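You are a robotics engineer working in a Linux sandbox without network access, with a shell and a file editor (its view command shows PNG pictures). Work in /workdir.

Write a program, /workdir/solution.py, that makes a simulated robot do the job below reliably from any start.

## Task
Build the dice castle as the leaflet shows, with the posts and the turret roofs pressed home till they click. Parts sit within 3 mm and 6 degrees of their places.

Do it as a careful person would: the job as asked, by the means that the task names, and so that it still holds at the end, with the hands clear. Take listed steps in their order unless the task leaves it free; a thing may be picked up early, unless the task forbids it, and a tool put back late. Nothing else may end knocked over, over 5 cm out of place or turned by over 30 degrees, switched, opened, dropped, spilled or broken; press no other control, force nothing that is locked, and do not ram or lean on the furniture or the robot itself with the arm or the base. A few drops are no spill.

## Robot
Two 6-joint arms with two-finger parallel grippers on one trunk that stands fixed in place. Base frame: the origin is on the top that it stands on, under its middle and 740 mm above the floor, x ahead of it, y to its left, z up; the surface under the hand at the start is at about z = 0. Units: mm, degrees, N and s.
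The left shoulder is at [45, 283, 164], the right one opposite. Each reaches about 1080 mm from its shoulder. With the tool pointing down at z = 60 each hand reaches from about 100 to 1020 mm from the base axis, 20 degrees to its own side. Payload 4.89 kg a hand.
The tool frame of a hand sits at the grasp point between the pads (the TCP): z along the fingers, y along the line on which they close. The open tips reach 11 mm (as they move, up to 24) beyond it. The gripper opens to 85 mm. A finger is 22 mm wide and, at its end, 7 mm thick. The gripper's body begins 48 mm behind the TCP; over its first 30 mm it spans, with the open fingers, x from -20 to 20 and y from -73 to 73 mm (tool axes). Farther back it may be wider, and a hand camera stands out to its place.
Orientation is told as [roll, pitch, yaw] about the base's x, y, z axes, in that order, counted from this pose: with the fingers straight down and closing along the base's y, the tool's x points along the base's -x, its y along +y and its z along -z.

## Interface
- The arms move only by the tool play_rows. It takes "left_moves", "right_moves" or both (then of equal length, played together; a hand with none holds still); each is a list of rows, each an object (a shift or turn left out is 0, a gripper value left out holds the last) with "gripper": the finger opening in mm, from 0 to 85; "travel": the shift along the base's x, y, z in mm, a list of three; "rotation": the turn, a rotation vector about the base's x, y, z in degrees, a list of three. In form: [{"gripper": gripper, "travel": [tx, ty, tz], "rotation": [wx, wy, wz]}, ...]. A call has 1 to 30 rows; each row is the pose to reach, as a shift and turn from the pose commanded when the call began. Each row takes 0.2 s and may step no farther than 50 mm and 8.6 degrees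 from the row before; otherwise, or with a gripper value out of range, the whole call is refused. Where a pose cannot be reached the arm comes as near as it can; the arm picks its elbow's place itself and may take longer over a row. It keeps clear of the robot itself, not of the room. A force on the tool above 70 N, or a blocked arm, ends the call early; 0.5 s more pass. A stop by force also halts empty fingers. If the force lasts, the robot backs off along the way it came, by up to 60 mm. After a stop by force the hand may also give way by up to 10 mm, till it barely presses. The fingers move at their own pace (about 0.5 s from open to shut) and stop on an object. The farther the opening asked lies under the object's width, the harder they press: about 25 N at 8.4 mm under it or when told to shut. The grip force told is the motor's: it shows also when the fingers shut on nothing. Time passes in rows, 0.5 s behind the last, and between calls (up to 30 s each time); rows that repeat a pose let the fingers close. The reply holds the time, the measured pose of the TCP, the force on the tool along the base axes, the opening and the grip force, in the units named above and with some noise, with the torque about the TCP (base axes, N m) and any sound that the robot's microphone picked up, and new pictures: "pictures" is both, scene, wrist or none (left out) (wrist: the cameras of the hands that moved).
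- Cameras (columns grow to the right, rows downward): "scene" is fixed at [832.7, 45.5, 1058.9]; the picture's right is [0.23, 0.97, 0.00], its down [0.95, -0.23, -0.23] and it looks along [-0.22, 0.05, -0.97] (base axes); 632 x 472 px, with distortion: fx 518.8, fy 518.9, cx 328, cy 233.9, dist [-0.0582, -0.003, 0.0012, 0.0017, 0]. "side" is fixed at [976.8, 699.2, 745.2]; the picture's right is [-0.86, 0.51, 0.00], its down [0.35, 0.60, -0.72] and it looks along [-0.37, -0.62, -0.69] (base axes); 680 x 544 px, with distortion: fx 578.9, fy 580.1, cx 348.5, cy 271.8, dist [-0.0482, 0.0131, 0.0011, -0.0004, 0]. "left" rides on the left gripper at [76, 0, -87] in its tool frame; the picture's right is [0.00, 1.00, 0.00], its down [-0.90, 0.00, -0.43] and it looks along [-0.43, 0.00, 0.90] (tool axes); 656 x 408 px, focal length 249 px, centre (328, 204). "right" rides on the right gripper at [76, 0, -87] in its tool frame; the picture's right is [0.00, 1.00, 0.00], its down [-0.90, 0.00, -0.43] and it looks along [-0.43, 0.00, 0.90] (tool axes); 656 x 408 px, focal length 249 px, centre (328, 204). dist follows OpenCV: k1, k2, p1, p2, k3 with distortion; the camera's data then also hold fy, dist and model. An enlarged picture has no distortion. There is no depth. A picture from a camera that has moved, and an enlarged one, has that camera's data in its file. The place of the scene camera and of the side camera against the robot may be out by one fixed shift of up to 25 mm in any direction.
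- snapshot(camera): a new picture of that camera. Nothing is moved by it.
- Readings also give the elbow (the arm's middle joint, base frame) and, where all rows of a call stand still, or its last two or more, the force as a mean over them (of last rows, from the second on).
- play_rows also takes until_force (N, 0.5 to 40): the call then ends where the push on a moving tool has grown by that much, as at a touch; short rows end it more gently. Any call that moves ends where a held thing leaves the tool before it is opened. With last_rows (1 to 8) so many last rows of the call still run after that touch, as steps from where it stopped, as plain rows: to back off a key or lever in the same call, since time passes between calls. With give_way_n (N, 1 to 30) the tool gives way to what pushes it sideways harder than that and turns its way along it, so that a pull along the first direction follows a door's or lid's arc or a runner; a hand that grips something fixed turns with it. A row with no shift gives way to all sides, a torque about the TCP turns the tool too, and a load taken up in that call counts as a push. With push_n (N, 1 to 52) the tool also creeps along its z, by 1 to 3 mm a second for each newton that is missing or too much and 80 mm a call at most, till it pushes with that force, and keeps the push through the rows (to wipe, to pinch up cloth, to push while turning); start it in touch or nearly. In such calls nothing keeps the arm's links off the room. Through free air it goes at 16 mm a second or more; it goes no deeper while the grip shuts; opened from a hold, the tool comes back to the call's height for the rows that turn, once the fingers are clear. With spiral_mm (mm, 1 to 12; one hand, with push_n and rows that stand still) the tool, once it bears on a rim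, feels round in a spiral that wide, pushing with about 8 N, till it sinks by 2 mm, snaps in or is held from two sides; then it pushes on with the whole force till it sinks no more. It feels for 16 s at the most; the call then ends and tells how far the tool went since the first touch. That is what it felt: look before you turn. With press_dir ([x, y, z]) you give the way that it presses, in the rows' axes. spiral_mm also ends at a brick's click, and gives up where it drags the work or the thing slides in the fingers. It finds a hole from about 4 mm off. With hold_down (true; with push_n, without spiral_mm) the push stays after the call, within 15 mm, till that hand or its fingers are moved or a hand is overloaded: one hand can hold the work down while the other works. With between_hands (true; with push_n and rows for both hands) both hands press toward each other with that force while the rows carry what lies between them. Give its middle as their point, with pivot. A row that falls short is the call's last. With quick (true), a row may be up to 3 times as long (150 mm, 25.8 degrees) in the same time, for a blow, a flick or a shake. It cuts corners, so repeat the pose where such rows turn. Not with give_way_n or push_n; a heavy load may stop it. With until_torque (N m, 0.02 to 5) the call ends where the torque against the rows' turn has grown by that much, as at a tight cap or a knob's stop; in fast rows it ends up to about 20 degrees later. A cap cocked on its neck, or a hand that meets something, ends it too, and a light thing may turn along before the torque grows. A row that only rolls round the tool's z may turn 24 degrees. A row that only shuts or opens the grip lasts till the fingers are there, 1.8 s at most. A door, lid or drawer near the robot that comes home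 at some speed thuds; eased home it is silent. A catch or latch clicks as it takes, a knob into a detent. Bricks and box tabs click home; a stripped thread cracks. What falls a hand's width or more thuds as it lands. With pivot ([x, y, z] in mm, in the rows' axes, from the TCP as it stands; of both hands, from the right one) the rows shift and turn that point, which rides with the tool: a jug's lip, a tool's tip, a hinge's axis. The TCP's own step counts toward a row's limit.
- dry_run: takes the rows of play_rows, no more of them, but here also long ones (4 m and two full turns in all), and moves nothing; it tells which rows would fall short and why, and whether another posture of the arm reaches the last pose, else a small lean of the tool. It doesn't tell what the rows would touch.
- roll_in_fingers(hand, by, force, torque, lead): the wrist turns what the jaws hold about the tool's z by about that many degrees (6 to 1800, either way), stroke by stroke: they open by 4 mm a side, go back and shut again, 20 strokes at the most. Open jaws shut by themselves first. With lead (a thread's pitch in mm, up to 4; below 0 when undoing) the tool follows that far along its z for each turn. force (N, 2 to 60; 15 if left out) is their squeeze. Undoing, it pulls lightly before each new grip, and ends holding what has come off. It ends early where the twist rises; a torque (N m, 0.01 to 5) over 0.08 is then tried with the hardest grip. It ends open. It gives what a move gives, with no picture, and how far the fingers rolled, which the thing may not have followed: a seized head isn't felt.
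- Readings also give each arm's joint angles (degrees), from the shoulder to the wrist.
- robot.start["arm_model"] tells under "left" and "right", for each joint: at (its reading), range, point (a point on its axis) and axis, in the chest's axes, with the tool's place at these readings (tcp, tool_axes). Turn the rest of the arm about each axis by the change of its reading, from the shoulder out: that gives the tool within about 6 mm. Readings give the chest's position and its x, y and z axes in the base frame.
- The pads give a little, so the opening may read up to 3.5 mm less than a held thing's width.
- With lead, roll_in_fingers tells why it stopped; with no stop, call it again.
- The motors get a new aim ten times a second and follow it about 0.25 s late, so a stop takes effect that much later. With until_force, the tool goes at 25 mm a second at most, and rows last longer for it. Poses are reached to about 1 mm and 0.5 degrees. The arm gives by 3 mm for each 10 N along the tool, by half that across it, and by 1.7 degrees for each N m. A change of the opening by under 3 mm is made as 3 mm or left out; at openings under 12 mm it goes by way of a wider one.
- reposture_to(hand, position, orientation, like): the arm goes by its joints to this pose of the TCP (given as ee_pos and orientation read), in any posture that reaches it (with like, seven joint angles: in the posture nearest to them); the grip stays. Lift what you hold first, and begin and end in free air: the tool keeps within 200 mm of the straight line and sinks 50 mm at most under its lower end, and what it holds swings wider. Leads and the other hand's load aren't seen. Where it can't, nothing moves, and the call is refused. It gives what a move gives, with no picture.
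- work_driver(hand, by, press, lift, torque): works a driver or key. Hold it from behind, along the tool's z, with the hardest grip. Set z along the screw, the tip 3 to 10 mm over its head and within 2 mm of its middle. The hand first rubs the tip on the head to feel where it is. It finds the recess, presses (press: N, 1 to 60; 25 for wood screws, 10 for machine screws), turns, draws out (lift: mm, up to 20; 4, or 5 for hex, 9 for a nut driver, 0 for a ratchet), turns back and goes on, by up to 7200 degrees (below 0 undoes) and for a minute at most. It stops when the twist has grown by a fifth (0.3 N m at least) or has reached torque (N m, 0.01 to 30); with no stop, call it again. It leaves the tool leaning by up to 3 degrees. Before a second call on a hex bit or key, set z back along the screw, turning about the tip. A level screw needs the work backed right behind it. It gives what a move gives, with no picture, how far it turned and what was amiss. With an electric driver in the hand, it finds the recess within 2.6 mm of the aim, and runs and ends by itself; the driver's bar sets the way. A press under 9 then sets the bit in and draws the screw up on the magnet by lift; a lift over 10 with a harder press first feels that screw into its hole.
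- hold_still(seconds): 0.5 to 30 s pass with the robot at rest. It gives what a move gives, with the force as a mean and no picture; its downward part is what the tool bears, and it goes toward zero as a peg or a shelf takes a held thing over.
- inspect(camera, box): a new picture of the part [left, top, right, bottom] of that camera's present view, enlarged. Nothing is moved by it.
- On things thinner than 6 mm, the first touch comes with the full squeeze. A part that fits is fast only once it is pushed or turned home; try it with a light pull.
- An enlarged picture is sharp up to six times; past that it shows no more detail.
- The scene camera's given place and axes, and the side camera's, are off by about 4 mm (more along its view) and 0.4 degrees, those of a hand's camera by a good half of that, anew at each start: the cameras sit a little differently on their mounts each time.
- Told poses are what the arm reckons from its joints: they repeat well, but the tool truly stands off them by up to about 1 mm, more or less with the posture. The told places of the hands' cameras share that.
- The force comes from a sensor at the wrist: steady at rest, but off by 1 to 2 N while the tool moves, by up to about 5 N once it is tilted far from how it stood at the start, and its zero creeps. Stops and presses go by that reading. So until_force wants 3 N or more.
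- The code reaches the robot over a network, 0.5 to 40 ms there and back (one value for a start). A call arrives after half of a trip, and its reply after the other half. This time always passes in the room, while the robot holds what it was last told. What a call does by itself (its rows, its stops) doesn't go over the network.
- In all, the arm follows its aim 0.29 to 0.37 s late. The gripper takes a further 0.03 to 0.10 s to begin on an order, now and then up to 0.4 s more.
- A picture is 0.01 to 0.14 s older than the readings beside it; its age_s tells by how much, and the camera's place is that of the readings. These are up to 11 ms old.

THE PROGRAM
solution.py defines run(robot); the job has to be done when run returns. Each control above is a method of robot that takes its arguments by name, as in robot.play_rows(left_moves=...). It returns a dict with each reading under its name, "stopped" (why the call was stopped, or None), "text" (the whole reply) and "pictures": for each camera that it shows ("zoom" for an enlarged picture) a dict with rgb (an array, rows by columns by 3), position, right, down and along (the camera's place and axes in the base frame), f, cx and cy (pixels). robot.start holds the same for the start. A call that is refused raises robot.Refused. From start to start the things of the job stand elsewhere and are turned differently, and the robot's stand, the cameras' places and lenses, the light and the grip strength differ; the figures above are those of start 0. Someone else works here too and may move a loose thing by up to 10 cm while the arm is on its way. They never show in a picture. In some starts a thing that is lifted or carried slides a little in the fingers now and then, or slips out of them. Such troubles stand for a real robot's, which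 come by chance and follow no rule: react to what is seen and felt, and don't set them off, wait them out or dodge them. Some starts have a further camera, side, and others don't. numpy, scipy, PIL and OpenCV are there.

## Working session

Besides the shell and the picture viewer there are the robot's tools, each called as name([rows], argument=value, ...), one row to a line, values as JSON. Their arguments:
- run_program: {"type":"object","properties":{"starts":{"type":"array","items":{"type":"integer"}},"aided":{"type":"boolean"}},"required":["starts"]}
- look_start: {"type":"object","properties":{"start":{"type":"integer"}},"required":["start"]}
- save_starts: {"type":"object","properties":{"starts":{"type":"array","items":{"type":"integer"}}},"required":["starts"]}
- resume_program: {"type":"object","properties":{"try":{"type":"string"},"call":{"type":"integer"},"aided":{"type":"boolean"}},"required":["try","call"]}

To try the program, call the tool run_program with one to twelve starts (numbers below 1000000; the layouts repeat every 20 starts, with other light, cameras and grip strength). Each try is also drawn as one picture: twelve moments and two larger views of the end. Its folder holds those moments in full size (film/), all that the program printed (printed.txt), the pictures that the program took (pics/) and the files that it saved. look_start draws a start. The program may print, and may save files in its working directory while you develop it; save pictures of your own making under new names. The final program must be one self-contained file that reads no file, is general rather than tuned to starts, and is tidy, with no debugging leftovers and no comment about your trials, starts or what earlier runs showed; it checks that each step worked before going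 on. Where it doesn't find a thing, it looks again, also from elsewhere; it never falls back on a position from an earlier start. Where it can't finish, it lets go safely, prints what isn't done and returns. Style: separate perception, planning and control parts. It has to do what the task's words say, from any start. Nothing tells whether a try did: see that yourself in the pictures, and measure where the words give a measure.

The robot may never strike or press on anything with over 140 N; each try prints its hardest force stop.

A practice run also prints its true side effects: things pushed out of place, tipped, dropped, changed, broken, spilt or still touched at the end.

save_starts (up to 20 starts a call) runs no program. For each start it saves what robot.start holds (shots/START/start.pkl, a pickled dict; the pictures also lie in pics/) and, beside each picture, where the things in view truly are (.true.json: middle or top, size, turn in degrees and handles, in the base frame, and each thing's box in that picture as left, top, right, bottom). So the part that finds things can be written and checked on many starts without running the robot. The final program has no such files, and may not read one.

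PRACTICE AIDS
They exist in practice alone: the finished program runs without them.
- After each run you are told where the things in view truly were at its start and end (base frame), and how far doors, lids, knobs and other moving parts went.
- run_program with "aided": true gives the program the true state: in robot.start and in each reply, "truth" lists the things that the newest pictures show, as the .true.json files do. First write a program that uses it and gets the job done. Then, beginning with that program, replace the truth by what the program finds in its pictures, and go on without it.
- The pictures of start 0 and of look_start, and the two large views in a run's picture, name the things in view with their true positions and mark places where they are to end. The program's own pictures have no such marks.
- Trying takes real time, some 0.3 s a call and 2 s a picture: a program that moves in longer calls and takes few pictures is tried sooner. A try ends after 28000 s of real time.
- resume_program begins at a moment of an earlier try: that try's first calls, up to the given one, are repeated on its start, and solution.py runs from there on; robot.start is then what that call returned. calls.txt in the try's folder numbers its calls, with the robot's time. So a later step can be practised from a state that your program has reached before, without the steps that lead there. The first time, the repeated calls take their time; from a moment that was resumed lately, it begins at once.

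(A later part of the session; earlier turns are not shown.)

```bash
cd /workdir; cat src/j_survey.py src/k_fetch.py
```

```text
# ======================================================================================
# The job: looking for the things
# ======================================================================================

def patch(centre, half, height):
    """Points that span a block of space standing on the mat."""
    across = (-half, 0, half)
    return np.array(list(itertools.product(across, across, (0, height)))) + (*centre[:2], MAT_THICKNESS)


class Surveyor:
    """Takes the cameras about and fills in the scene from what they show."""

    def __init__(self, crew):
        self.crew = crew
        self.searches = 0       # each search looks from other sides than the one before
        self.overhead = None    # where the room's camera truly is

    def first_survey(self):
        """Finds the mat, the leaflet, the base and the parts, and calibrates the hand cameras on the base."""
        crew = self.crew
        overview = self._overview()
        scene = crew.scene
        scene.unknown = [scene.unknown_space(*scene.bounds())]
        views = []
        for azimuths in ((180, 90, 0, 270), (45, 135, 225, 315)):
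            views += self._sweep(azimuths)
            scene.mat = find_mat(views) or scene.mat
            if found := Search(views, scene.mat, *scene.bounds()).find({BASE: 1}):
                break
        else:
            raise Setback("the base isn't seen")
        base = found[0].thing
        for side, azimuths in (("left", (45, 315)), ("right", (135, 225))):
            views += crew.look_round(apply(base.pose, base.shape.vertices), azimuths, 300, 65, arms=[crew.arms[side]])
        self._calibrate(views, base)
        scene.castle = [base]
        self._collect_kit(views)
        self._place_leaflet(overview)
        scene.unknown = []

    def _overview(self):
        """Finds the mat and the leaflet in the room's camera, with the arms farther aside if need be."""
        crew = self.crew
        pictures = crew.link.readings["pictures"]
        for attempt in range(3):
            views = {name: crew.fixed_view(pictures[name]) for name in ("scene", "side") if name in pictures}
            mat, leaflet = find_mat(views.values()), find_leaflet(views["scene"])
            if mat and (leaflet is not None or attempt == 2):
                crew.scene = Scene(mat, None if leaflet is None else Thing(LEAFLET, leaflet))
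                return views["scene"]
            for arm in crew.arms.values():
                arm.line(shift(0, 60 * np.sign(arm.pose[1, 3]), 40) @ arm.pose)
            pictures = crew.link.call("snapshot", camera="scene")["pictures"]
        raise Setback("the mat isn't seen")

    def _sweep(self, azimuths):
        """Views of both halves of the mat."""
        mat, crew = self.crew.scene.mat, self.crew
        views = []
        for side, sign in (("left", 1), ("right", -1)):
            points = patch(mat.spot(-0.2, 0.52 * sign), 0.55 * mat.half[1], 100)
            views += crew.look_round(points, [sign * azimuth for azimuth in azimuths], 380, arms=[crew.arms[side]])
        return views

    def _calibrate(self, views, base):
        base.pose, mounts = calibrate(views, base, {side: arm.mount for side, arm in self.crew.arms.items()})
        base.pose = levelled(base.pose, MAT_THICKNESS + BASE_HEIGHT)
        for side, arm in self.crew.arms.items():
            arm.mount = mounts[side]
        for view in views:
            view.camera = view.tool @ mounts[view.side]

    def _place_leaflet(self, overview):
        """The room's camera stands off its told place; the kit tells by how much, and so where the leaflet is."""
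        scene = self.crew.scene
        kit = Fit(scene.things(), spread(13, 0.4), [overview], most=120, pivot=overview.camera[:3, 3])
        correction = inverse(kit.motion) if kit.support > 0.4 else np.eye(4)
        self.overhead = overview.camera = correction @ overview.camera
        if scene.leaflet:
            scene.leaflet.pose = levelled(correction @ scene.leaflet.pose, 0)
            self._fit_leaflet(overview, 8)

    def _fit_leaflet(self, overview, doubt):
        """Refines the leaflet's pose, which is off by about so many millimetres; tells whether it was seen."""
        leaflet = self.crew.scene.leaflet
        fit = Fit([leaflet], spread((doubt, doubt, 1), (0.2, 0.2, doubt / 5)), [overview])
        if fit.support > 0.6:
            leaflet.pose = fit.pose
        return fit.support > 0.6

    def _new_overview(self):
        overview = self.crew.fixed_view(self.crew.link.call("snapshot", camera="scene")["pictures"]["scene"])
        overview.camera = self.overhead
        return overview

    def check_leaflet(self):
        if self.crew.scene.is_leaflet_brushed:
            self.crew.scene.is_leaflet_brushed = not self._fit_leaflet(self._new_overview(), 15)

    def check_mat(self):
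        """Where something is missing, the whole mat may have been moved with all that is on it."""
        scene = self.crew.scene
        motion = mat_motion(self._new_overview(), scene.mat, scene.on_mat(scene.things())) if scene.lost else None
        if motion is not None:
            print("The mat has been moved.")
            scene.move_mat(motion)

    def _collect_kit(self, views):
        """The tall things come first, since they hide the others in part."""
        scene = self.crew.scene
        counts = collections.Counter(step.kind for step in STEPS)
        tall = {kind: count for kind, count in counts.items() if kind.is_slender}
        for wanted in (tall | {STAND: 2}, counts - collections.Counter(tall)):
            for sighting in Search(views, scene.mat, *scene.bounds(), scene.things()).find(wanted, laid_out_rests):
                scene.add(sighting)

    def _collect(self, kind, search):
        sighting = search.find_one(kind)
        if sighting:
            self.crew.scene.add(sighting)
        return sighting and sighting.thing

    def _views_round(self, points, distance):
        scene = self.crew.scene
        self.searches += 1
        scene.unknown = [scene.unknown_space(points.min(axis=0), points.max(axis=0))]
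        try:
            return self.crew.look_round(points, np.array([30, 150, 270]) + 47 * (self.searches % 5), distance, 50)
        finally:
            scene.unknown = []

    def search_near(self, kind, centre, half, height):
        """Looks for a thing round a place from several sides; adds it to the scene and returns it, or None."""
        scene, points = self.crew.scene, patch(centre, half, height)
        views = self._views_round(points, max(210, 2.5 * half))
        low, high = points.min(axis=0) - (10, 10, MAT_THICKNESS), points.max(axis=0) + 10
        search = Search(views, scene.mat, low, high, scene.things(), float(np.clip(half / 25, 1.5, 3)))
        return self._collect(kind, search)

    def search_everywhere(self, kind):
        scene = self.crew.scene
        self.searches += 1
        views = self._sweep(np.array([180, 90, 0, 270]) + 23 * (self.searches % 4))
        return self._collect(kind, Search(views, scene.mat, *scene.bounds(), scene.things()))

    def examine(self, thing):
        """Takes closer looks at a loose thing till one has it in its middle; returns it as it is then found."""
        scene, known_way = self.crew.scene, thing.pose[:3, 2] * thing.placed
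        for _ in range(3):
            scene.lose(thing)
            top = apply(thing.pose, thing.shape.vertices)[:, 2].max()
            expected, thing = thing, self.search_near(thing.kind, thing.centre, thing.shape.radius + 12, max(top, 45))
            if thing is None:
                raise Lost(expected)
            scene.lost.remove(expected)
            if np.linalg.norm(thing.centre - expected.centre) < 12:
                break
        if thing.kind is POST and thing.pose[:3, 2] @ known_way < -0.5:
            thing.pose = thing.pose @ POST_FLIP
        thing.examined = True
        return thing

    def find_again(self, thing):
        """Looks for a thing that was moved or has dropped, first round where it was."""
        if thing.kind is BASE:
            return self._find_castle()
        reach = min(thing.shape.radius, 50) + 105
        height = max(np.ptp(thing.shape.vertices, axis=0).max(), 60)
        return self.search_near(thing.kind, thing.centre, reach, height) or self.search_everywhere(thing.kind)

    def _find_castle(self):
        scene = self.crew.scene
        points = patch(scene.castle[0].centre, 200, 10 + max(thing.centre[2] for thing in scene.castle))
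        views = self._views_round(points, 380)
        low, high = points.min(axis=0) - Z * MAT_THICKNESS, points.max(axis=0)
        for sighting in Search(views, scene.mat, low, high, scene.loose + scene.holders).find({BASE: 1}):
            scene.move_castle(sighting.thing.pose)
        fit = Fit(scene.castle, spread((4, 4, 1), (0.2, 0.2, 2)), views, scene.loose + scene.holders, most=150)
        if fit.support < 0.4:
            raise Lost(scene.castle[0])
        scene.move_castle(fit.pose)


# ======================================================================================
# The job: fetching a part
# ======================================================================================

NUDGES = [(0, 0), (0, 0), (0.8, 0), (-0.8, 0), (0, 0.8), (0, -0.8)]     # of the aim, try by try


class Fetcher:
    """Gets a part into a hand that holds it as its seat requires."""

    def __init__(self, crew, surveyor):
        self.crew, self.surveyor, self.dice = crew, surveyor, np.random.default_rng(0)
        self.whim = 0           # how much chance adds to the costs, so that a plan that has failed isn't repeated

    def _meetings(self, thing, step):
        scene, kind = self.crew.scene, thing.kind
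        room = scene.room(without=[thing])
        bodies = {side: arm.body.holding(85) for side, arm in self.crew.arms.items()}
        swivels = (0, 15, -15) if not thing.holder else (0, 25, -25, 45, -45) if kind is BANNER else (0,)
        source = Meetings(room, bodies, kind, thing.pose, LIFT, swivels)
        source.costs += self.whim * self.dice.random((len(source.costs), 1))
        return source, Meetings(room, bodies, kind, scene.seat(step), step.travel + LIFT, comes_from=thing.pose)

    def plan(self, thing, step):
        """The best way to get a thing to a step's seat: in one hand, by a stopover, or from hand to hand."""
        source, target = self._meetings(thing, step)
        best = plan_carry(source, target)
        if cost_of(best) > 6:
            best = min(best, plan_handover(source, target), key=cost_of)
        if cost_of(best) > (3 if thing.kind.rights else 8) and not thing.holder:
            best = min(best, plan_regrip(source, target, cost_of(best)), key=cost_of)
        return best

    def choose(self, step):
        """A loose part for a step, and the plan for it, if any. One that has dropped by the castle comes first."""
        scene = self.crew.scene
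        parts = [thing for thing in scene.loose if thing.kind is step.kind]
        parts = parts or list(filter(None, [self.surveyor.search_everywhere(step.kind)]))
        if not parts:
            raise Setback(f"no {step.kind.name} is seen")
        if len(parts) > 1:
            parts.sort(key=lambda thing: (not scene.is_by_castle(thing),
                                          cost_of(plan_carry(*self._meetings(thing, step), limit=3))))
        options = []
        for thing in parts:
            thing = thing if thing.holder or thing.examined else self.surveyor.examine(thing)
            options.append((thing, self.plan(thing, step)))
            if cost_of(options[-1][1]) < 15:
                break
        return min(options, key=lambda option: cost_of(option[1]))

    def fetch(self, step, setbacks):
        """Returns the arm that holds the part."""
        for stopovers_made in range(5):
            self.whim = 0.6 * max(setbacks + stopovers_made - 1, 0)
            thing, plan = self.choose(step)
            if plan is None:
                self.make_room(thing)
                continue
            arm = self.take(plan.take, thing)
            if plan.give:
                arm = self.hand_over(arm, plan)
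            if plan.stopover is None:
                arm.load.pose = arm.load.pose @ inverse(plan.leave.pose) @ self.crew.scene.seat(step)
                return arm
            self.set_down(arm, plan.leave.pose, plan.stopover)
        raise Setback(f"the {step.kind.name} doesn't come to lie as wanted")

    def make_room(self, wanted):
        """Slides a part that can't be gripped into free room, or else a loose thing that lies next to it."""
        crew = self.crew
        distance = lambda thing: np.linalg.norm(thing.centre - wanted.centre)
        for thing in sorted((thing for thing in crew.scene.loose if not thing.holder and distance(thing) < 110),
                            key=distance):
            thing = thing if thing.examined else self.surveyor.examine(thing)
            bodies = {side: arm.body for side, arm in crew.arms.items()}
            if plan := plan_push(crew.scene.room(without=[thing]), bodies, thing):
                return self.push(thing, plan)
        raise Lost(wanted)

    def push(self, thing, plan):
        arm, way = self.crew.arms[plan.side], unit(plan.slide)
        above, end = shift(z=HOVER) @ plan.start, shift(*plan.slide + RUN_UP * way) @ plan.start
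        self.crew.travel(arm, above, 0, [plan.start, end])
        thing.examined = False
        if not arm.feel(above, plan.start, 4, last=8)["stopped"]:
            arm.feel(plan.start, end, 8, last=0)
            thing.pose = shift(*(arm.pose - plan.start)[:3, 3] - RUN_UP * way) @ thing.pose
            arm.line(shift(*-RUN_UP * way) @ arm.pose)
        arm.back_off()

    def grasp(self, arm, reach, thing, uncertainty):
        """Looks at a thing from just before it, then moves in and shuts the fingers on it.

        One that sways is gripped right over its holder, since it would else jam in there.
        """
        crew, hold = self.crew, reach.hold
        mark = thing.holder if thing.holder and thing.kind.sways else thing
        tool, pose = reach.pose @ hold.tool, mark.pose
        for _ in range(3):
            view = crew.look(arm, apply(pose, mark.shape.vertices * 1.15))
            fit = Fit([(mark.shape, pose)], uncertainty, [view], crew.scene.things(mark))
            if fit.support < 0.4:
                raise Lost(thing)
            moved, pose, tool = gap_between(tool, fit.motion @ tool)[0], fit.pose, fit.motion @ tool
            if moved < 5:
                break
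            arm.line(tool @ shift(z=-HOVER))
        arm.line(tool @ shift(z=12 - HOVER))
        arm.feel(tool @ shift(z=12 - HOVER), tool @ shift(z=10 * hold.skims), 5, last=6 + 10 * hold.skims)
        if hold.skims:      # the tips reach farther as they shut
            arm.line(arm.pose @ shift(z=fingertip(hold.opening) - fingertip(hold.width) + 0.4))
        sunk = (inverse(tool) @ arm.pose)[2, 3]
        if sunk < -3 or not -4 < arm.grip(0) - hold.width < 2.5:
            arm.grip(hold.opening)
            arm.line(tool @ shift(z=-HOVER))
            raise Lost(thing)
        arm.load = Thing(thing.kind, inverse(hold.tool @ shift(z=sunk)))

    def take(self, reach, thing):
        arm, tool = self.crew.arms[reach.side], reach.pose @ reach.hold.tool
        self.crew.travel(arm, tool @ shift(z=-HOVER), reach.hold.opening, [tool, shift(z=LIFT) @ tool])
        per_mm = np.degrees(1 / thing.shape.radius)
        upright = thing.holder and thing.kind.is_slender
        degrees = (0.2, 0.2, 1) if upright else np.array([0.7, 0.7, 1.5]) * per_mm
        self.grasp(arm, reach, thing, spread((2, 2, 0.5) if upright else (2.5, 2.5, 0.8), degrees))
        self.crew.scene.loose.remove(thing)
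        arm.load.stood = bool(thing.holder)
        twins = [] if self.crew.scene.is_by_castle(thing) else thing.kind.symmetries
        self.crew.scene.origins = [arm.carried.pose @ twin for twin in twins]
        arm.line(shift(z=LIFT) @ arm.pose)
        return arm

    def hand_over(self, giver, plan):
        taker, tool = self.crew.other(giver), plan.receive.pose @ plan.receive.hold.tool
        self.crew.travel(giver, plan.give.pose @ plan.give.hold.tool)
        self.crew.travel(taker, tool @ shift(z=-HOVER), plan.receive.hold.opening, alone=True)
        giver.check_load()
        try:
            self.grasp(taker, plan.receive, Thing(giver.load.kind, plan.receive.pose), spread(2, 3))
        except Lost as lost:
            giver.check_load()
            raise Setback(f"the {lost.thing.kind.name} can't be taken over") from lost
        giver.let_go()
        return taker

    def set_down(self, arm, release, rest, slack=np.inf):
        """Lowers the part in hand by feel to within slack of a pose, and lets it go; it should then come to rest."""
        kind, tool = arm.load.kind, release @ inverse(arm.load.pose)
        self.crew.travel(arm, shift(z=LIFT) @ tool, onward=[tool])
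        for nudge in NUDGES[1:]:
            arm.feel(shift(*nudge, LIFT) @ tool, shift(*nudge, -8) @ tool, 4, first=16, last=16)
            if arm.pose[2, 3] < tool[2, 3] + slack:
                self.crew.scene.loose.append(Thing(kind, rest))
                self.crew.scene.loose[-1].placed = True
                return arm.let_go()
            arm.line(shift(z=LIFT) @ tool)
        self.crew.scene.origins = []
        raise Setback(f"the {kind.name} doesn't go back to where it was")

    def put_aside(self, arm):
        """Frees a hand of its part: back where it came from, else resting on a free spot, else just set on one."""
        room, part = self.crew.scene.room(), arm.carried
        hold = Hold(round(arm.body.opening), min(round(arm.body.opening) + 14, 85), inverse(arm.load.pose), 0, False)
        meetings = Meetings(room, {arm.side: arm.body.holding(85)}, part.kind, part.pose, LIFT)
        places = [(origin, origin, 4) for origin in self.crew.scene.origins if not arm.load.unseen]
        for release, rest in itertools.islice(stopovers(part.kind, part.pose, room), 64):
            places += [(release @ twin, rest @ twin) for twin in part.kind.symmetries]
        places += [(pose, pose) for pose in dumping_places(part, arm.load.pose, room)]
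        for (limit, height), place in itertools.product(((5, 0), (30, 0), (30, 15)), places):
            tool = shift(z=height) @ place[0] @ hold.tool
            if tool[2, 2] < 0.1 and meetings.effort(arm.side, hold, tool) < limit:
                return self.set_down(arm, *place)
        raise NoWay(f"there is no place to put the {part.kind.name} down")
```

```bash
cd /workdir; cat src/l_fit.py src/m_build.py src/h_control.py
```

```text
# ======================================================================================
# The job: fitting a part to the castle
# ======================================================================================

STANDOFF = 3        # how far over its first contact a part is held for aiming


class Fitter:
    """Lines a part up with its seat by sight, lowers it by feel, and checks that it sits."""

    def __init__(self, crew):
        self.crew = crew
        self.silent = 0     # how many clicks are missing in spite of all pressing

    def tool_for(self, arm, step, height):
        return shift(z=height) @ self.crew.scene.seat(step) @ inverse(arm.load.pose)

    def can_fit(self, arm, step):
        """Whether the hand, as it holds the part, can bring it onto the seat."""
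        room, empty = self.crew.scene.room(), arm.body.holding(arm.body.opening)
        bodies = [empty.at(self.tool_for(arm, step, height)) for height in (0, step.travel + LIFT)]
        return all(body and room.gap(body, 2) > -1 and room.brush(body) < 45 for body in bodies)

    def bring_watcher(self, arm, step, anew):
        """Brings the other hand's camera to see the part at its entry; anew, from elsewhere than it stands.

        It looks along the line on which the fingers close, and so across the sight of the arm's own camera.
        """
        scene, watcher = self.crew.scene, self.crew.other(arm)
        tool = self.tool_for(arm, step, step.travel + STANDOFF)
        skin = apply(tool @ arm.load.pose, step.kind.shape.skin)
        points = skin[skin[:, 2] < skin[:, 2].min() + 40]
        points, target = points[::len(points) // 60 + 1], points.mean(axis=0)
        screens, present = scene.things() + [(arm.body.solids[0][0], tool)], (watcher.pose @ watcher.mount)[:3, 3]

        def merit(way):
            is_stale = anew and angle_between(way, present - target) < 25
            seen = np.mean(~covered(points, target + 220 * way, screens))
            return seen * abs(way @ tool[:3, 1]) * (0.5 if is_stale else 1)

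        ways = sorted(itertools.starmap(bearing, itertools.product(range(0, 360, 20), (32, 18, 46))), key=merit)
        beside = [arm.body.at(self.tool_for(arm, step, height)) for height in (step.travel, step.travel + LIFT, 0)]
        beside += [arm.body.holding(arm.body.opening + 18).at(self.tool_for(arm, step, 0) @ shift(z=-HOVER))]
        found = self.crew.aim(watcher, points, ways[:-36:-1], (210, 260), list(filter(None, beside)), hidden=0.7)
        return [watcher] if found else []

    def castle_views(self, arms, step, part):
        """Views of a part at its seat or over it, each set right against the parts that guide it."""
        scene = self.crew.scene
        entry = apply(shift(z=step.travel) @ scene.seat(step), step.kind.shape.vertices)
        entry = np.array([*entry.mean(axis=0)[:2], entry[:, 2].min()])
        around = entry + np.array(list(itertools.product((-42, 42), (-42, 42), (-22, 0))))
        views = [self.crew.look(arm, np.vstack([apply(part.pose, part.shape.vertices), around])) for arm in arms]
        others = scene.loose + scene.holders + [part]
        fit = Fit(scene.castle, spread((3, 3, 1), (0.2, 0.2, 1)), views, others, most=150, pivot=entry)
        if fit.support < 0.35:
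            raise Lost(scene.castle[0])
        if np.hypot(*(apply(fit.motion, entry) - entry)[:2]) > 2.5:
            scene.move_castle(fit.pose)
            raise Setback("the castle has shifted")
        guides = [thing for thing in scene.castle if thing.kind is step.guide]
        others += [thing for thing in scene.castle if thing not in guides]
        for view in views:
            view.camera = inverse(fit.motion) @ view.camera
            own = Fit(guides, spread(1, 0.25), [view], others, (0.6, 0.2, 0), pivot=entry)
            view.camera = inverse(own.motion) @ view.camera
        return views

    def sight_load(self, arm, watchers, step):
        """Sees how the part in hand stands to the castle; returns by how much that differs from what was thought."""
        part, others = arm.carried, self.crew.scene.things()
        views = self.castle_views([arm] + watchers, step, part)
        for scale in (1, 3):
            uncertainty = scale * spread((2.5, 1.5, 2.5), (1.2, 3, 1.2), arm.pose)
            fit = Fit([part], uncertainty, views, others, pivot=arm.pose[:3, 3])
            if fit.support > 0.45:
                arm.load.pose = inverse(arm.pose) @ fit.pose
                if step.kind is POST and not arm.load.stood and is_end_for_end(fit.pose, views, others):
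                    arm.load.pose = arm.load.pose @ POST_FLIP
                    raise Setback("the post is upside down")
                return np.linalg.norm(part.shape.vertices @ (fit.pose - part.pose)[:3, :3].T
                                      + (fit.pose - part.pose)[:3, 3], axis=1).max()
        arm.load.unseen += 1
        raise Setback(f"the {step.kind.name} isn't seen in the fingers")

    def line_up(self, arm, watchers, step):
        """Brings the part to just over its entry, till the cameras show it there."""
        for _ in range(4):
            arm.line(self.tool_for(arm, step, step.travel + STANDOFF))
            if self.sight_load(arm, watchers, step) < 1.5:
                break

    def lower(self, arm, step, nudge):
        """Lowers the part by feel; tells whether it went in, as far as it goes without pressing."""
        top, bottom = (shift(*nudge) @ self.tool_for(arm, step, height) for height in (step.travel + STANDOFF, -5))
        arm.feel(top, bottom, 6, first=13, last=20)
        height = arm.carried.pose[2, 3] - self.crew.scene.seat(step)[2, 3]
        return height < (step.travel - 2.5 if step.clicks else 2)

    def insert(self, arm, step, is_retry):
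        """Puts the part in hand on its seat and lets go; returns the arms whose cameras see it there."""
        crew = self.crew
        for count, nudge in enumerate(NUDGES):
            if count % 2 == 0:
                crew.travel(arm, self.tool_for(arm, step, step.travel + LIFT), onward=[self.tool_for(arm, step, 0)])
                watchers = self.bring_watcher(arm, step, is_retry or count > 0)
                self.sight_load(arm, watchers, step)
            if not self.can_fit(arm, step):
                raise Setback(f"the {step.kind.name} has slid too far in the fingers")
            self.line_up(arm, watchers, step)
            if self.lower(arm, step, nudge):
                break
            arm.line(self.tool_for(arm, step, step.travel + 2 * STANDOFF))
        else:
            raise Setback(f"the {step.kind.name} doesn't go in")
        if step.kind is POST and angle_between(arm.pose[:3, 2], -Z) < 20:       # a leaning hand would push sideways
            arm.press_load(step.travel)
        arm.let_go()
        return [arm] + watchers

    def sight_part(self, step, arms):
        """The Fit of a part on its seat, from these arms' cameras as they stand, or else from new sides."""
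        scene = self.crew.scene
        part = Thing(step.kind, scene.seat(step))
        seen = lambda views: Fit([part], spread((1.5, 1.5, 3), 2), views, scene.things())
        fit = seen(self.castle_views(arms, step, part)) if arms else None
        if fit is None or not sits(step, part.pose, fit):
            scene.unknown = [part]
            views = []
            try:
                for azimuth in (20, 140, 260):
                    for view in self.crew.look_round(apply(part.pose, part.shape.vertices), [azimuth], 200, 55):
                        views += self.castle_views([self.crew.arms[view.side]], step, part)
            finally:
                scene.unknown = []
            fit = seen(views)
        return fit

    def press_corner(self, corner, newtons):
        """Presses down what stands at a corner of the tower with the tips of the shut fingers."""
        crew, base = self.crew, self.crew.scene.castle[0].pose
        points = np.vstack([apply(inverse(base) @ thing.pose, thing.shape.vertices) for thing in crew.scene.castle])
        height = points[np.hypot(*(points[:, :2] - corner).T) < 3][:, 2].max()
        top, room, options = apply(base, (*corner, height + fingertip(0))), crew.scene.room(), []
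        for arm, heading in itertools.product(crew.arms.values(), range(0, 360, 30)):
            body = arm.body.holding(0).at(shift(*top + 10 * Z) @ turn(Z, heading) @ HAND_DOWN)
            if body and room.gap(body, 5) > 3:
                options.append((posture_cost(room, body) + stride(arm.body.angles, body.angles) / 700, arm, body.tool))
        if not options:
            raise NoWay("the top of the tower can't be reached")
        _, arm, above = min(options, key=lambda option: option[0])
        crew.travel(arm, shift(z=LIFT) @ above, 0, [above])
        for _ in range(4):
            arm.line(above)
            if not arm.feel(above, shift(z=-16) @ above, 3, first=8, last=8)["stopped"] or arm.press_tips(newtons):
                break
        arm.line(above)

    def secure(self):
        """Presses the tower's corners in turn, the latest first, till every post and roof has clicked and stayed so."""
        scene, link = self.crew.scene, self.crew.link
        seats = [tuple(step.seat[:2, 3]) for step in STEPS[:len(scene.castle) - 1] if step.clicks]
        for newtons, corner in itertools.product((24, 24, 33, 33), dict.fromkeys(reversed(seats))):
            if link.clicks < scene.clicks_due - self.silent:
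                self.press_corner(corner, newtons)
        self.silent = max(scene.clicks_due - link.clicks, 0)


def sits(step, seat, fit):
    """Whether a fit shows the part on its seat; one that clicks home may yet have to be pressed."""
    kind = step.kind
    miss = apply(fit.pose, kind.shape.centre) - apply(seat, kind.shape.centre)
    miss[2] -= np.clip(miss[2], 0, step.clicks * (step.travel - 4))
    turned = gap_between(nearest_twin(kind, fit.pose, seat), seat)[1]
    leans = angle_between(fit.pose[:3, 2], Z)
    return fit.support > 0.4 and np.linalg.norm(miss) < 2.4 and (leans if kind.is_round else turned) < 5.5


# ======================================================================================
# The job: step by step, with a new look and a new try after each setback
# ======================================================================================

class Builder:
    ATTEMPTS = 20

    def __init__(self, robot):
        self.crew = Crew(Link(robot))
        self.surveyor, self.fitter = Surveyor(self.crew), Fitter(self.crew)
        self.fetcher = Fetcher(self.crew, self.surveyor)
        self.at_seat = False    # whether the present part may be on its seat already
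        self.eyes = []          # the arms whose cameras then see it

    @property
    def scene(self):
        return self.crew.scene

    @property
    def steps_left(self):
        return STEPS[len(self.scene.castle) - 1:] if self.scene and self.scene.castle else STEPS

    def persist(self, task, *arguments):
        """Runs a task, which is told the number of the attempt, till it goes through."""
        for attempt in range(self.ATTEMPTS):
            try:
                return task(attempt, *arguments)
            except (Setback, ValueError, cv2.error) as setback:     # the latter where pictures give too little to fit
                print(f"Setback: {setback}")
                self.eyes = []
                if isinstance(setback, Lost):
                    self.scene.lose(setback.thing)
        raise Setback("too many setbacks")

    def mount(self, attempt, step):
        self.surveyor.check_mat()
        arm = self.crew.carrier()
        if arm and (attempt % 5 == 0 or arm.load.unseen > 1 or not self.fitter.can_fit(arm, step)):
            self.fetcher.put_aside(arm)
        self.find_lost(step)
        self.surveyor.check_leaflet()
        if not self.at_seat:
            arm = self.crew.carrier() or self.fetcher.fetch(step, attempt)
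            self.eyes, self.at_seat = self.fitter.insert(arm, step, attempt > 0), True
        self.confirm(step)

    def find_lost(self, step=None):
        """Finds what is missing; a step's part that dropped right over its seat may well have slid home."""
        while self.scene.lost:
            thing = self.scene.lost[-1]
            over = (thing.pose - self.scene.seat(step))[:3, 3] if step and thing.kind is step.kind else -Z
            if np.hypot(*over[:2]) < 4 and over[2] > 0.01:
                self.at_seat = True
            else:
                self.surveyor.find_again(thing)
            self.scene.lost.remove(thing)

    def confirm(self, step):
        """Makes sure that the part sits, and then counts it to the castle."""
        scene = self.scene
        part = Thing(step.kind, scene.seat(step))
        fit = self.fitter.sight_part(step, self.eyes)
        self.at_seat = False
        if sits(step, part.pose, fit):
            scene.castle.append(part)
        elif fit.support > 0.55:
            scene.loose.append(Thing(step.kind, fit.pose))
            scene.loose[-1].examined = True
            raise Setback(f"the {step.kind.name} doesn't sit right")
        else:
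            raise Lost(part)

    def secure(self, attempt):
        self.surveyor.check_mat()
        self.find_lost()
        self.fitter.secure()

    def clear_hands(self, attempt):
        if arm := self.crew.carrier():
            self.fetcher.put_aside(arm)
        self.crew.park_both()

    def build(self):
        self.persist(lambda attempt: self.surveyor.first_survey())
        for step in self.steps_left:
            self.persist(self.mount, step)
            self.persist(self.secure)
        self.fitter.silent = 0
        self.persist(self.secure)
        self.persist(self.clear_hands)

    def give_up(self):
        print("Not done:", ", ".join(step.kind.name for step in self.steps_left) or "the last check")
        if self.scene:
            try:
                self.persist(self.clear_hands)
            except Setback:
                print("The hands could not be cleared.")


def run(robot):
    builder = Builder(robot)
    try:
        builder.build()
    except Setback:
        builder.give_up()
    else:
        missing = builder.scene.clicks_due - builder.crew.link.clicks
        print(f"Not done: {missing} of the posts and roofs did not click." if missing > 0 else "The castle is built.")


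# ======================================================================================
# Control: one arm with its gripper and camera
# ======================================================================================

class Setback(Exception):
    """Something did not go as planned; the job looks again and retries."""


class NoWay(Setback):
    """An arm can't get to where it is wanted."""


class Lost(Setback):
    """A thing isn't where it was last seen."""

    def __init__(self, thing):
        super().__init__(f"the {thing.kind.name} isn't where it was")
        self.thing = thing


def camera_pose(picture):
    axes = np.column_stack([picture["right"], picture["down"], picture["along"]])
    return frame(picture["position"], Rotation.from_matrix(axes).as_matrix())


def fixed_view(picture, screens):
    """The view of a camera that stands in the room, freed of its distortion."""
    lens = np.array([[picture["f"], 0, picture["cx"] - 0.5], [0, picture["f"], picture["cy"] - 0.5], [0, 0, 1]])
    rgb = cv2.undistort(picture["rgb"], lens, np.array(picture.get("dist", np.zeros(5)), float))
    return View({**picture, "rgb": rgb}, camera_pose(picture), mat_colour([picture]), screens)


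def eased(rows):
    """Shares of the way, row by row, that start and end gently; rows is the count needed at full speed."""
    count = int(np.ceil(rows)) + 2
    speeds = np.minimum(np.minimum(np.arange(count) + 1, count - np.arange(count)) / 2.5, 1)
    return np.cumsum(speeds) / speeds.sum()


class Link:
    """The calls to the robot, and its latest readings."""

    def __init__(self, robot):
        self.robot, self.readings = robot, robot.start
        self.clicks = 0         # how many parts have been heard to snap home and not to pop out again

    def call(self, name, **arguments):
        try:
            reply = getattr(self.robot, name)(**arguments)
        except self.robot.Refused as refusal:
            raise Setback(f"the robot refused a call: {refusal}") from refusal
        if "left_ee_pos" in reply:
            self.readings = reply
        for line in reply.get("text", "").splitlines():
            if line.startswith("heard:"):
                self.clicks += line.count("snap") + line.count("click") - line.count("pop")
        return reply


class Arm:
    """Rows are reckoned from the measured pose, so each move also takes up the error that the last one left."""

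    ROW_MM, ROW_DEGREES = 44, 7.6
    PRESS_NEWTONS = 30
    STIFFNESS = 2.0     # newtons for each millimetre that the hand gives upward
    SPLAY = 0.125       # how far the hand gives outward for each millimetre that it gives upward

    def __init__(self, link, side):
        self.link, self.side, start = link, side, link.readings
        self.kinematics = Kinematics(start["arm_model"][side], np.array(start["chest position"]))
        picture = start["pictures"][side]
        self.mount = inverse(self.pose) @ camera_pose(picture)
        self.lens = View(picture, np.eye(4), None)
        self.mat_colour = mat_colour([picture])
        self.load = None        # the Thing in the fingers, posed in the tool's frame
        self.tare = np.zeros(3)     # the force that was read in free air before the latest touch

    def reading(self, name):
        return self.link.readings[f"{self.side}_{name}"]

    @property
    def pose(self):
        axes = Rotation.from_euler("xyz", self.reading("orientation"), degrees=True).as_matrix()
        return frame(self.reading("ee_pos"), axes) @ HAND_DOWN

    @property
    def body(self):
        angles = self.kinematics.joints(self.pose)
        angles = np.delete(self.reading("joint angles"), 2) if angles is None else angles
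        return Body(self.kinematics, angles, float(np.clip(self.reading("width"), 0, 85)), self.load)

    def play(self, poses, opening=None, **options):
        origin = self.pose
        rows = [{"travel": (pose[:3, 3] - origin[:3, 3]).tolist(), "rotation": turn_between(origin, pose).tolist()}
                for pose in poses]
        if opening is not None:
            rows[0]["gripper"] = float(opening)
        reply = self.link.call("play_rows", **{f"{self.side}_moves": rows}, **options)
        self.check_load()
        if reply["stopped"] and not options:
            raise Setback(f"the {self.side} arm was stopped: {reply['stopped']}")
        if not reply["stopped"] and np.any(np.greater(gap_between(self.pose, poses[-1]), (9, 4))):
            raise NoWay(f"the {self.side} arm fell short")
        return reply

    @property
    def carried(self):
        """The thing in the fingers, posed in the base frame."""
        return Thing(self.load.kind, self.pose @ self.load.pose)

    def check_load(self):
        if self.load and self.reading("width") < 1:
            dropped, self.load = self.carried, None
            raise Lost(dropped)

    def _rows(self, path):
        """Eased rows along a path, which gives a pose for each share of the way."""
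        shares = np.linspace(0, 1, 25)
        poses = [path(share) for share in shares]
        steps = [max(mm / self.ROW_MM, degrees / self.ROW_DEGREES) + 1e-6
                 for mm, degrees in map(gap_between, poses, poses[1:])]
        progress = np.concatenate([[0], np.cumsum(steps)])
        legs = int(progress[-1] // 18) + 1
        return [[path(np.interp((leg + share) / legs * progress[-1], progress, shares))
                 for share in eased(progress[-1] / legs)] for leg in range(legs)]

    def follow(self, corners, opening=None):
        """Moves through the corners of a route."""
        rows = []
        for start, end in zip(corners, corners[1:]):
            if np.abs(end - start).max() > 0.05:
                angles = self.kinematics.leg(start, end)
                for leg in self._rows(lambda share: self.kinematics.chain(angles(share))[0]):
                    if rows and (len(rows) + len(leg) > 29 or max(gap_between(self.pose, p)[1] for p in leg) > 170):
                        self.play(rows, opening)
                        rows = []
                    rows += leg
        self.play(rows or [self.pose], opening)

    def line(self, goal, opening=None):
        start = self.pose
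        for leg in self._rows(lambda share: blend(start, goal, share)):
            self.play(leg, opening)

    def feel(self, start, goal, newtons, first=0, last=10):
        """Follows a line till something pushes back, creeping along its first and last millimetres."""
        length, self.tare = gap_between(start, goal)[0], np.array(self.reading("wrist_force"))
        first, last = min(first, length / 2), min(last, length / 2)
        marks = np.unique(np.concatenate([
            np.linspace(0, first, int(first / 1.3) + 1), np.linspace(first, length - last, int(length / 40) + 2),
            np.linspace(length - last, length, int(last / 1.3) + 1)]))
        return self.play([blend(start, goal, mark / length) for mark in marks], until_force=newtons)

    @property
    def force(self):
        return self.reading("wrist_force") - self.tare

    def giving(self, depth):
        """The order that loads the arm by so much of its give, downward, and leaves the tool where it is."""
        return -depth * (Z + self.SPLAY * unit((self.pose[:3, 3] - self.body.centres[0]) * (1, 1, 0)))

    def nudge(self, travel, shares=(1, 1, 1)):
        """Shifts the commanded pose; against something firm that changes the force rather than the place."""
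        rows = [{"travel": (share * travel).tolist()} for share in shares]
        self.link.call("play_rows", **{f"{self.side}_moves": rows})

    def press_load(self, depth):
        """From a touch, presses the part in hand down till it clicks, or in full, and eases off again.

        A push from the side would lever it out of its catch, so each step also steers away from any.
        """
        start, ordered, clicks, calm = self.pose[:3, 3], np.zeros(3), self.link.clicks, 0
        for _ in range(14):
            sideways, missing = np.hypot(*self.force[:2]), self.PRESS_NEWTONS - self.force[2]
            is_home = self.link.clicks > clicks or start[2] - self.pose[2, 3] > depth
            calm += sideways < 0.8 and missing < 3
            if calm == 2 or (is_home and sideways < 1.2):
                break
            step = np.clip(0.2 * self.force, -0.6, 0.6) * (1, 1, 0)
            step += self.giving(np.clip(0.45 * missing, 0, 3.5 * (not is_home)))
            self.nudge(step)
            ordered += step
        self.nudge(0.85 * (self.pose[:3, 3] - start - ordered))

    def press_tips(self, newtons):
        """From a touch, presses down that hard and comes back the same way; tells whether no catch popped then."""
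        top, ordered, depth, ramp = self.pose[2, 3], np.zeros(3), 0, (0.25, 0.5, 0.75, 1, 1)
        order = lambda depth: self.giving(depth) + (self.pose[2, 3] - top) * Z
        for _ in range(4):
            if self.force[2] < newtons - 2.5 and self.pose[2, 3] > top - 6:
                depth += min((newtons - self.force[2]) / self.STIFFNESS, 8)
                step = order(depth) - ordered
                self.nudge(step, ramp)
                ordered += step
        clicks = self.link.clicks
        self.nudge(order(-4) - ordered, ramp)
        return self.link.clicks >= clicks

    def grip(self, opening):
        self.play([self.pose] * 2, opening)
        return self.reading("width")

    def let_go(self):
        """Opens the fingers and draws back along them."""
        self.load = None
        self.grip(min(self.reading("width") + 14, 85))
        self.back_off()

    def back_off(self):
        self.line(self.pose @ shift(z=-HOVER))

    def look(self, points, screens):
        """An enlarged picture that holds these points, as far as they are in the camera's view."""
        tool, lens = self.pose, self.lens
        pixels = np.clip(lens.project(apply(inverse(tool @ self.mount), points)), 0, lens.size)
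        low, high = pixels.min(axis=0), pixels.max(axis=0)
        size = lens.size * np.clip(np.max((high - low + 12) / lens.size), 1 / 6, 1)
        corner = np.clip((low + high - size) / 2, 0, lens.size - size)
        box = [int(value) for value in (*corner, *np.minimum(np.ceil(corner + size), lens.size))]
        picture = self.link.call("inspect", camera=self.side, box=box)["pictures"]["zoom"]
        view = View(picture, tool @ self.mount, self.mat_colour, self.body.screens(own_camera=True)[:1] + screens)
        view.side, view.tool = self.side, tool
        return view
```

```bash
cd /workdir; cat dev/build.sh; cat dev/mk.sh; cat dev/trace.py; cat dev/r2.py; cat dev/drop.py; cat dev/drops.txt; ls runs/042_start98 | head -50; ls runs/042_start88 | grep search | head -40
```

```text
cd /workdir; (cat src/*.py; sed "s#open('log.txt','a')#sys.stdout#" dev/hooks.py; cat dev/data.py dev/dbg2.py) > /tmp/k.py
cd /workdir; cat src/*.py dev/hooks.py "$@" > solution.py; python3 -m py_compile solution.py && rm -rf __pycache__

# ---- dev tracing: logs calls, fits and truth; saves states for resume_program ----
import traceback
exec(open('/workdir/dev/dbg2.py').read().split('def survey_views')[0])
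_N=[0]; _PIC=[0]; _TRUTH=[None]; _ON=[True]
NAMES={'dice ramp':'ramp','battlement ring':'ring','corner post':'post','turret roof':'roof'}
_ocall=Link.call
def _call(self,name,**a):
    _N[0]+=1
    try: r=_ocall(self,name,**a)
    except Setback as e:
        log('REFUSED',name,e); raise
    if r.get('truth'): _TRUTH[0]=r['truth']
    if name!='inspect':
        side='left' if 'left_moves' in a else 'right'
        opts={k:v for k,v in a.items() if not k.endswith('_moves')}
        extra=[l for l in r['text'].split('\n') if not l.startswith(('left_','right_','t:','chest','left joints','right joints')) and l.strip()]
        if opts or extra:
            log(f"  #{_N[0]} t{r.get('t')} {side[0]} {opts} pos{r.get(side+'_ee_pos')} F{r.get(side+'_wrist_force')} w{r.get(side+'_width')}",' / '.join(extra).replace('the force on the tool changed by as much as was asked','TOUCH').split('; the commanded pose')[0][:260],r.get('sound',r.get('sounds','')))
    return r
Link.call=_call
_ofit=Fit.__init__
def _fit(self,group,unc,views,others=(),*a,**k):
    _ofit(self,group,unc,views,others,*a,**k)
    who=sys._getframe(1).f_code.co_name
    if who in('_sightings','find_leaflet','calibrate','_place_leaflet') or not _ON[0]: return
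    g=[tuple(m) for m in group]; shape=g[0][0]
    name=next((v.name for v in _NAMED.values() if isinstance(v,Kind) and (v.shape is shape or v.rests[-1][1] is shape)),'?')
    c=apply(self.pose,shape.centre); tw=twist_between(g[0][1],self.pose,apply(g[0][1],shape.centre))
    if name=='base' and len(views)==1 and unc[0,0]<1.5: 
        log(f"    own sup{self.support:.2f} d{np.round(tw,1)}"); return
    _PIC[0]+=1
    sd=np.sqrt(np.diag(self.covariance))
    log(f"   fit{_PIC[0]} {who} {name} v{len(views)} sup{self.support:.2f} d{np.round(tw,1)} sd{np.round(sd,1)}")
    if len(views)<=3:
        moved=[(s,self.motion@p) for s,p in g]
        ims=[overlay(v,moved+[tuple(o) for o in others if np.linalg.norm(apply(tuple(o)[1],tuple(o)[0].centre)-c)<130]) for v in views]
        cv2.imwrite(f'fit{_PIC[0]:03d}.jpg',np.hstack(ims),[1,80])
Fit.__init__=_fit
def save_state(B,label):
    dump((B,_N[0],{k:v for k,v in B.crew.link.readings.items() if k not in('pictures','truth')},B.crew.link.clicks),f'state_{label}.pkl'); log(f'STATE {label} call {_N[0]} t {B.crew.link.readings["t"]}')
def builder_for(robot):
    if robot.start['t']>0:
        B,n,*more=load(open('/workdir/dev/resume.txt').read().strip(),Link(robot)); _N[0]=n
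        B.crew.link.clicks=more[1] if more else B.scene.clicks_due
        B.fitter.__dict__.setdefault('silent',0); B.scene.__dict__.setdefault("origins",B.fetcher.__dict__.get("origins",[]))
        return B,True
    return Builder(robot),False
def truth_near(thing):
    c=[t for t in _TRUTH[0] or [] if NAMES.get(t['name'],t['name'])==thing.kind.name]
    if not c: return None
    t=min(c,key=lambda t:np.linalg.norm(t['centre']-thing.centre))
    return f"truth-model {np.round(t['centre']-thing.centre,1)} tilt {t.get('tilt')} turn {t.get('turn')}"
np.set_printoptions(suppress=True,linewidth=200)

_print=print
_SET=[]
_B=[None]
def print(*a,**k):
    if 'file' in k: return _print(*a,**k)
    log('PRINT',*a)
    if str(a[0]).startswith('Setback'):
        _SET.append(f'{len(_B[0].scene.castle)-1 if _B[0].scene else "S"}:'+a[0][9:].replace('the ','').replace(" isn't where it was",' lost')[:50])
        log('   at',' < '.join(f.name for f in traceback.extract_tb(sys.exc_info()[2])[::-1]))
_omount=Builder.mount
def _mount(self,attempt,step):
    if attempt: save_state(self,f'{len(self.scene.castle)-1}a{attempt}')
    _omount(self,attempt,step)
Builder.mount=_mount
_oplan=Fetcher.plan
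def _plan(self,thing,step):
    p=_oplan(self,thing,step)
    lean=lambda r: f"{r.side[0]}{angle_between((r.pose@r.hold.tool)[:3,2],-Z):.0f}"
    log('  plan',thing.kind.name,describe(thing.pose),truth_near(thing),f"{p.cost:.1f} {lean(p.take)}w{p.take.hold.width}{'>>' if p.give else '_' if p.stopover is not None else '>'}{lean(p.leave)}" if p else 'NONE')
    return p
Fetcher.plan=_plan
_ofo=Search.find_one
def _find_one(self,kind):
    t=time.time(); s=_ofo(self,kind)
    log('  search',kind.name,len(self.views),'views ->',s and f"{describe(s.thing.pose)} tilt {angle_between(s.thing.pose[:3,2],Z):.0f} s{s.support:.2f} {truth_near(s.thing)}",f'({time.time()-t:.0f}s)')
    if _SET:
        _PIC[0]+=1; dump((self.views,self.corner,self.far_corner,self.cell,self.known,self.mat,{kind:1},_TRUTH[0]),f'search{_PIC[0]:03d}.pkl'); log('   saved search',_PIC[0])
    return s
Search.find_one=_find_one
def run(robot):
    B,resumed=builder_for(robot); _B[0]=B
    try:
        if not resumed:
            B.persist(lambda attempt: B.surveyor.first_survey()); save_state(B,0)
        for step in B.steps_left:
            n=len(B.scene.castle)-1
            if n>=int(open('/workdir/dev/upto.txt').read()): return _print('stopped at',n,_SET)
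            log('STEP',n,step.kind.name)
            B.persist(B.mount,step); B.persist(B.secure)
            log('  ',truth_near(B.scene.castle[-1]),'clicks',B.crew.link.clicks)
            save_state(B,n+1)
        B.fitter.silent=0; B.persist(B.secure); B.persist(B.clear_hands)
        _print('BUILT clicks',B.crew.link.clicks,_SET)
    except Setback:
        B.give_up(); _print('GAVE UP',_SET)
    except Exception:
        log(traceback.format_exc()); _print('CRASH',traceback.format_exc()[-300:],_SET)

# ---- dev: deliberate drops, to practise the recoveries ----
_dice=np.random.default_rng(int(os.getcwd().split('start')[-1].split('_')[0]) if 'start' in os.getcwd() else 0)
_TODO=set()
for _group,_count in eval(open('/workdir/dev/drops.txt').read()): _TODO|=set(int(i) for i in _dice.permutation(_group)[:_count])
_ROWS=[None]
_otake=Fetcher.take
def _take(self,reach,thing):
    arm=_otake(self,reach,thing); n=len(self.crew.scene.castle)-1
    if n in _TODO: _TODO.discard(n); _ROWS[0]=int(_dice.integers(3,15))
    return arm
Fetcher.take=_take
_oplay=Arm.play
def _play(self,poses,opening=None,**o):
    if _ROWS[0] is None or not self.load or o: return _oplay(self,poses,opening,**o)
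    if len(poses)<_ROWS[0]:
        _ROWS[0]-=len(poses); return _oplay(self,poses,opening,**o)
    n,_ROWS[0]=_ROWS[0],None; origin=self.pose
    rows=[{"travel":(p[:3,3]-origin[:3,3]).tolist(),"rotation":turn_between(origin,p).tolist()} for p in poses[:n]]
    rows[max(n-3,0)]["gripper"]=float(min(85,self.reading("width")+9))
    self.link.call("play_rows",**{f"{self.side}_moves":rows+rows[-1:]*2})
    log('DROP',self.load.kind.name,describe(self.carried.pose))
    self.link.call("hold_still",seconds=1.0)
    self.link.call("play_rows",**{f"{self.side}_moves":[{"gripper":float(min(85,self.reading("width")+12))}]*3})
    self.grip(0)
    raise Setback('drop did not work')
Arm.play=_play
_osearch=Surveyor.search_everywhere; _MISS=[0]
def _se(self,kind):
    t=_osearch(self,kind); _MISS[0]=0 if t else _MISS[0]+1
    if _MISS[0]>=3: raise RuntimeError('three empty sweeps')
    return t
Surveyor.search_everywhere=_se
[([1,2,3,4],2),([5,6,7,8],2),([0,9,10,11],1),([12,13,14,15],1),([16,17],1)]
calls.txt
film
film.png
fit001.jpg
fit002.jpg
fit005.jpg
fit006.jpg
fit007.jpg
fit008.jpg
fit009.jpg
fit010.jpg
fit011.jpg
fit012.jpg
fit013.jpg
fit014.jpg
fit015.jpg
fit016.jpg
fit017.jpg
fit018.jpg
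fit019.jpg
fit021.jpg
fit022.jpg
fit023.jpg
fit024.jpg
fit025.jpg
fit026.jpg
fit027.jpg
fit028.jpg
fit029.jpg
fit030.jpg
fit032.jpg
fit033.jpg
fit034.jpg
fit035.jpg
fit036.jpg
fit037.jpg
fit038.jpg
fit039.jpg
fit040.jpg
fit042.jpg
fit043.jpg
fit044.jpg
fit045.jpg
fit046.jpg
fit047.jpg
fit048.jpg
fit049.jpg
fit050.jpg
fit051.jpg
fit052.jpg
search019.pkl
search030.pkl
search031.pkl
search041.pkl
search045.pkl
search048.pkl
search050.pkl
search053.pkl
search056.pkl
search070.pkl
search111.pkl
search112.pkl
search113.pkl
search137.pkl
search138.pkl
search139.pkl
search140.pkl
search141.pkl
search142.pkl
search143.pkl
search144.pkl
search145.pkl
search146.pkl
search147.pkl
search148.pkl
search149.pkl
search150.pkl
search151.pkl
search152.pkl
search153.pkl
search154.pkl
search155.pkl
search156.pkl
search157.pkl
search158.pkl
search159.pkl
search160.pkl
search161.pkl
search162.pkl
search163.pkl
```

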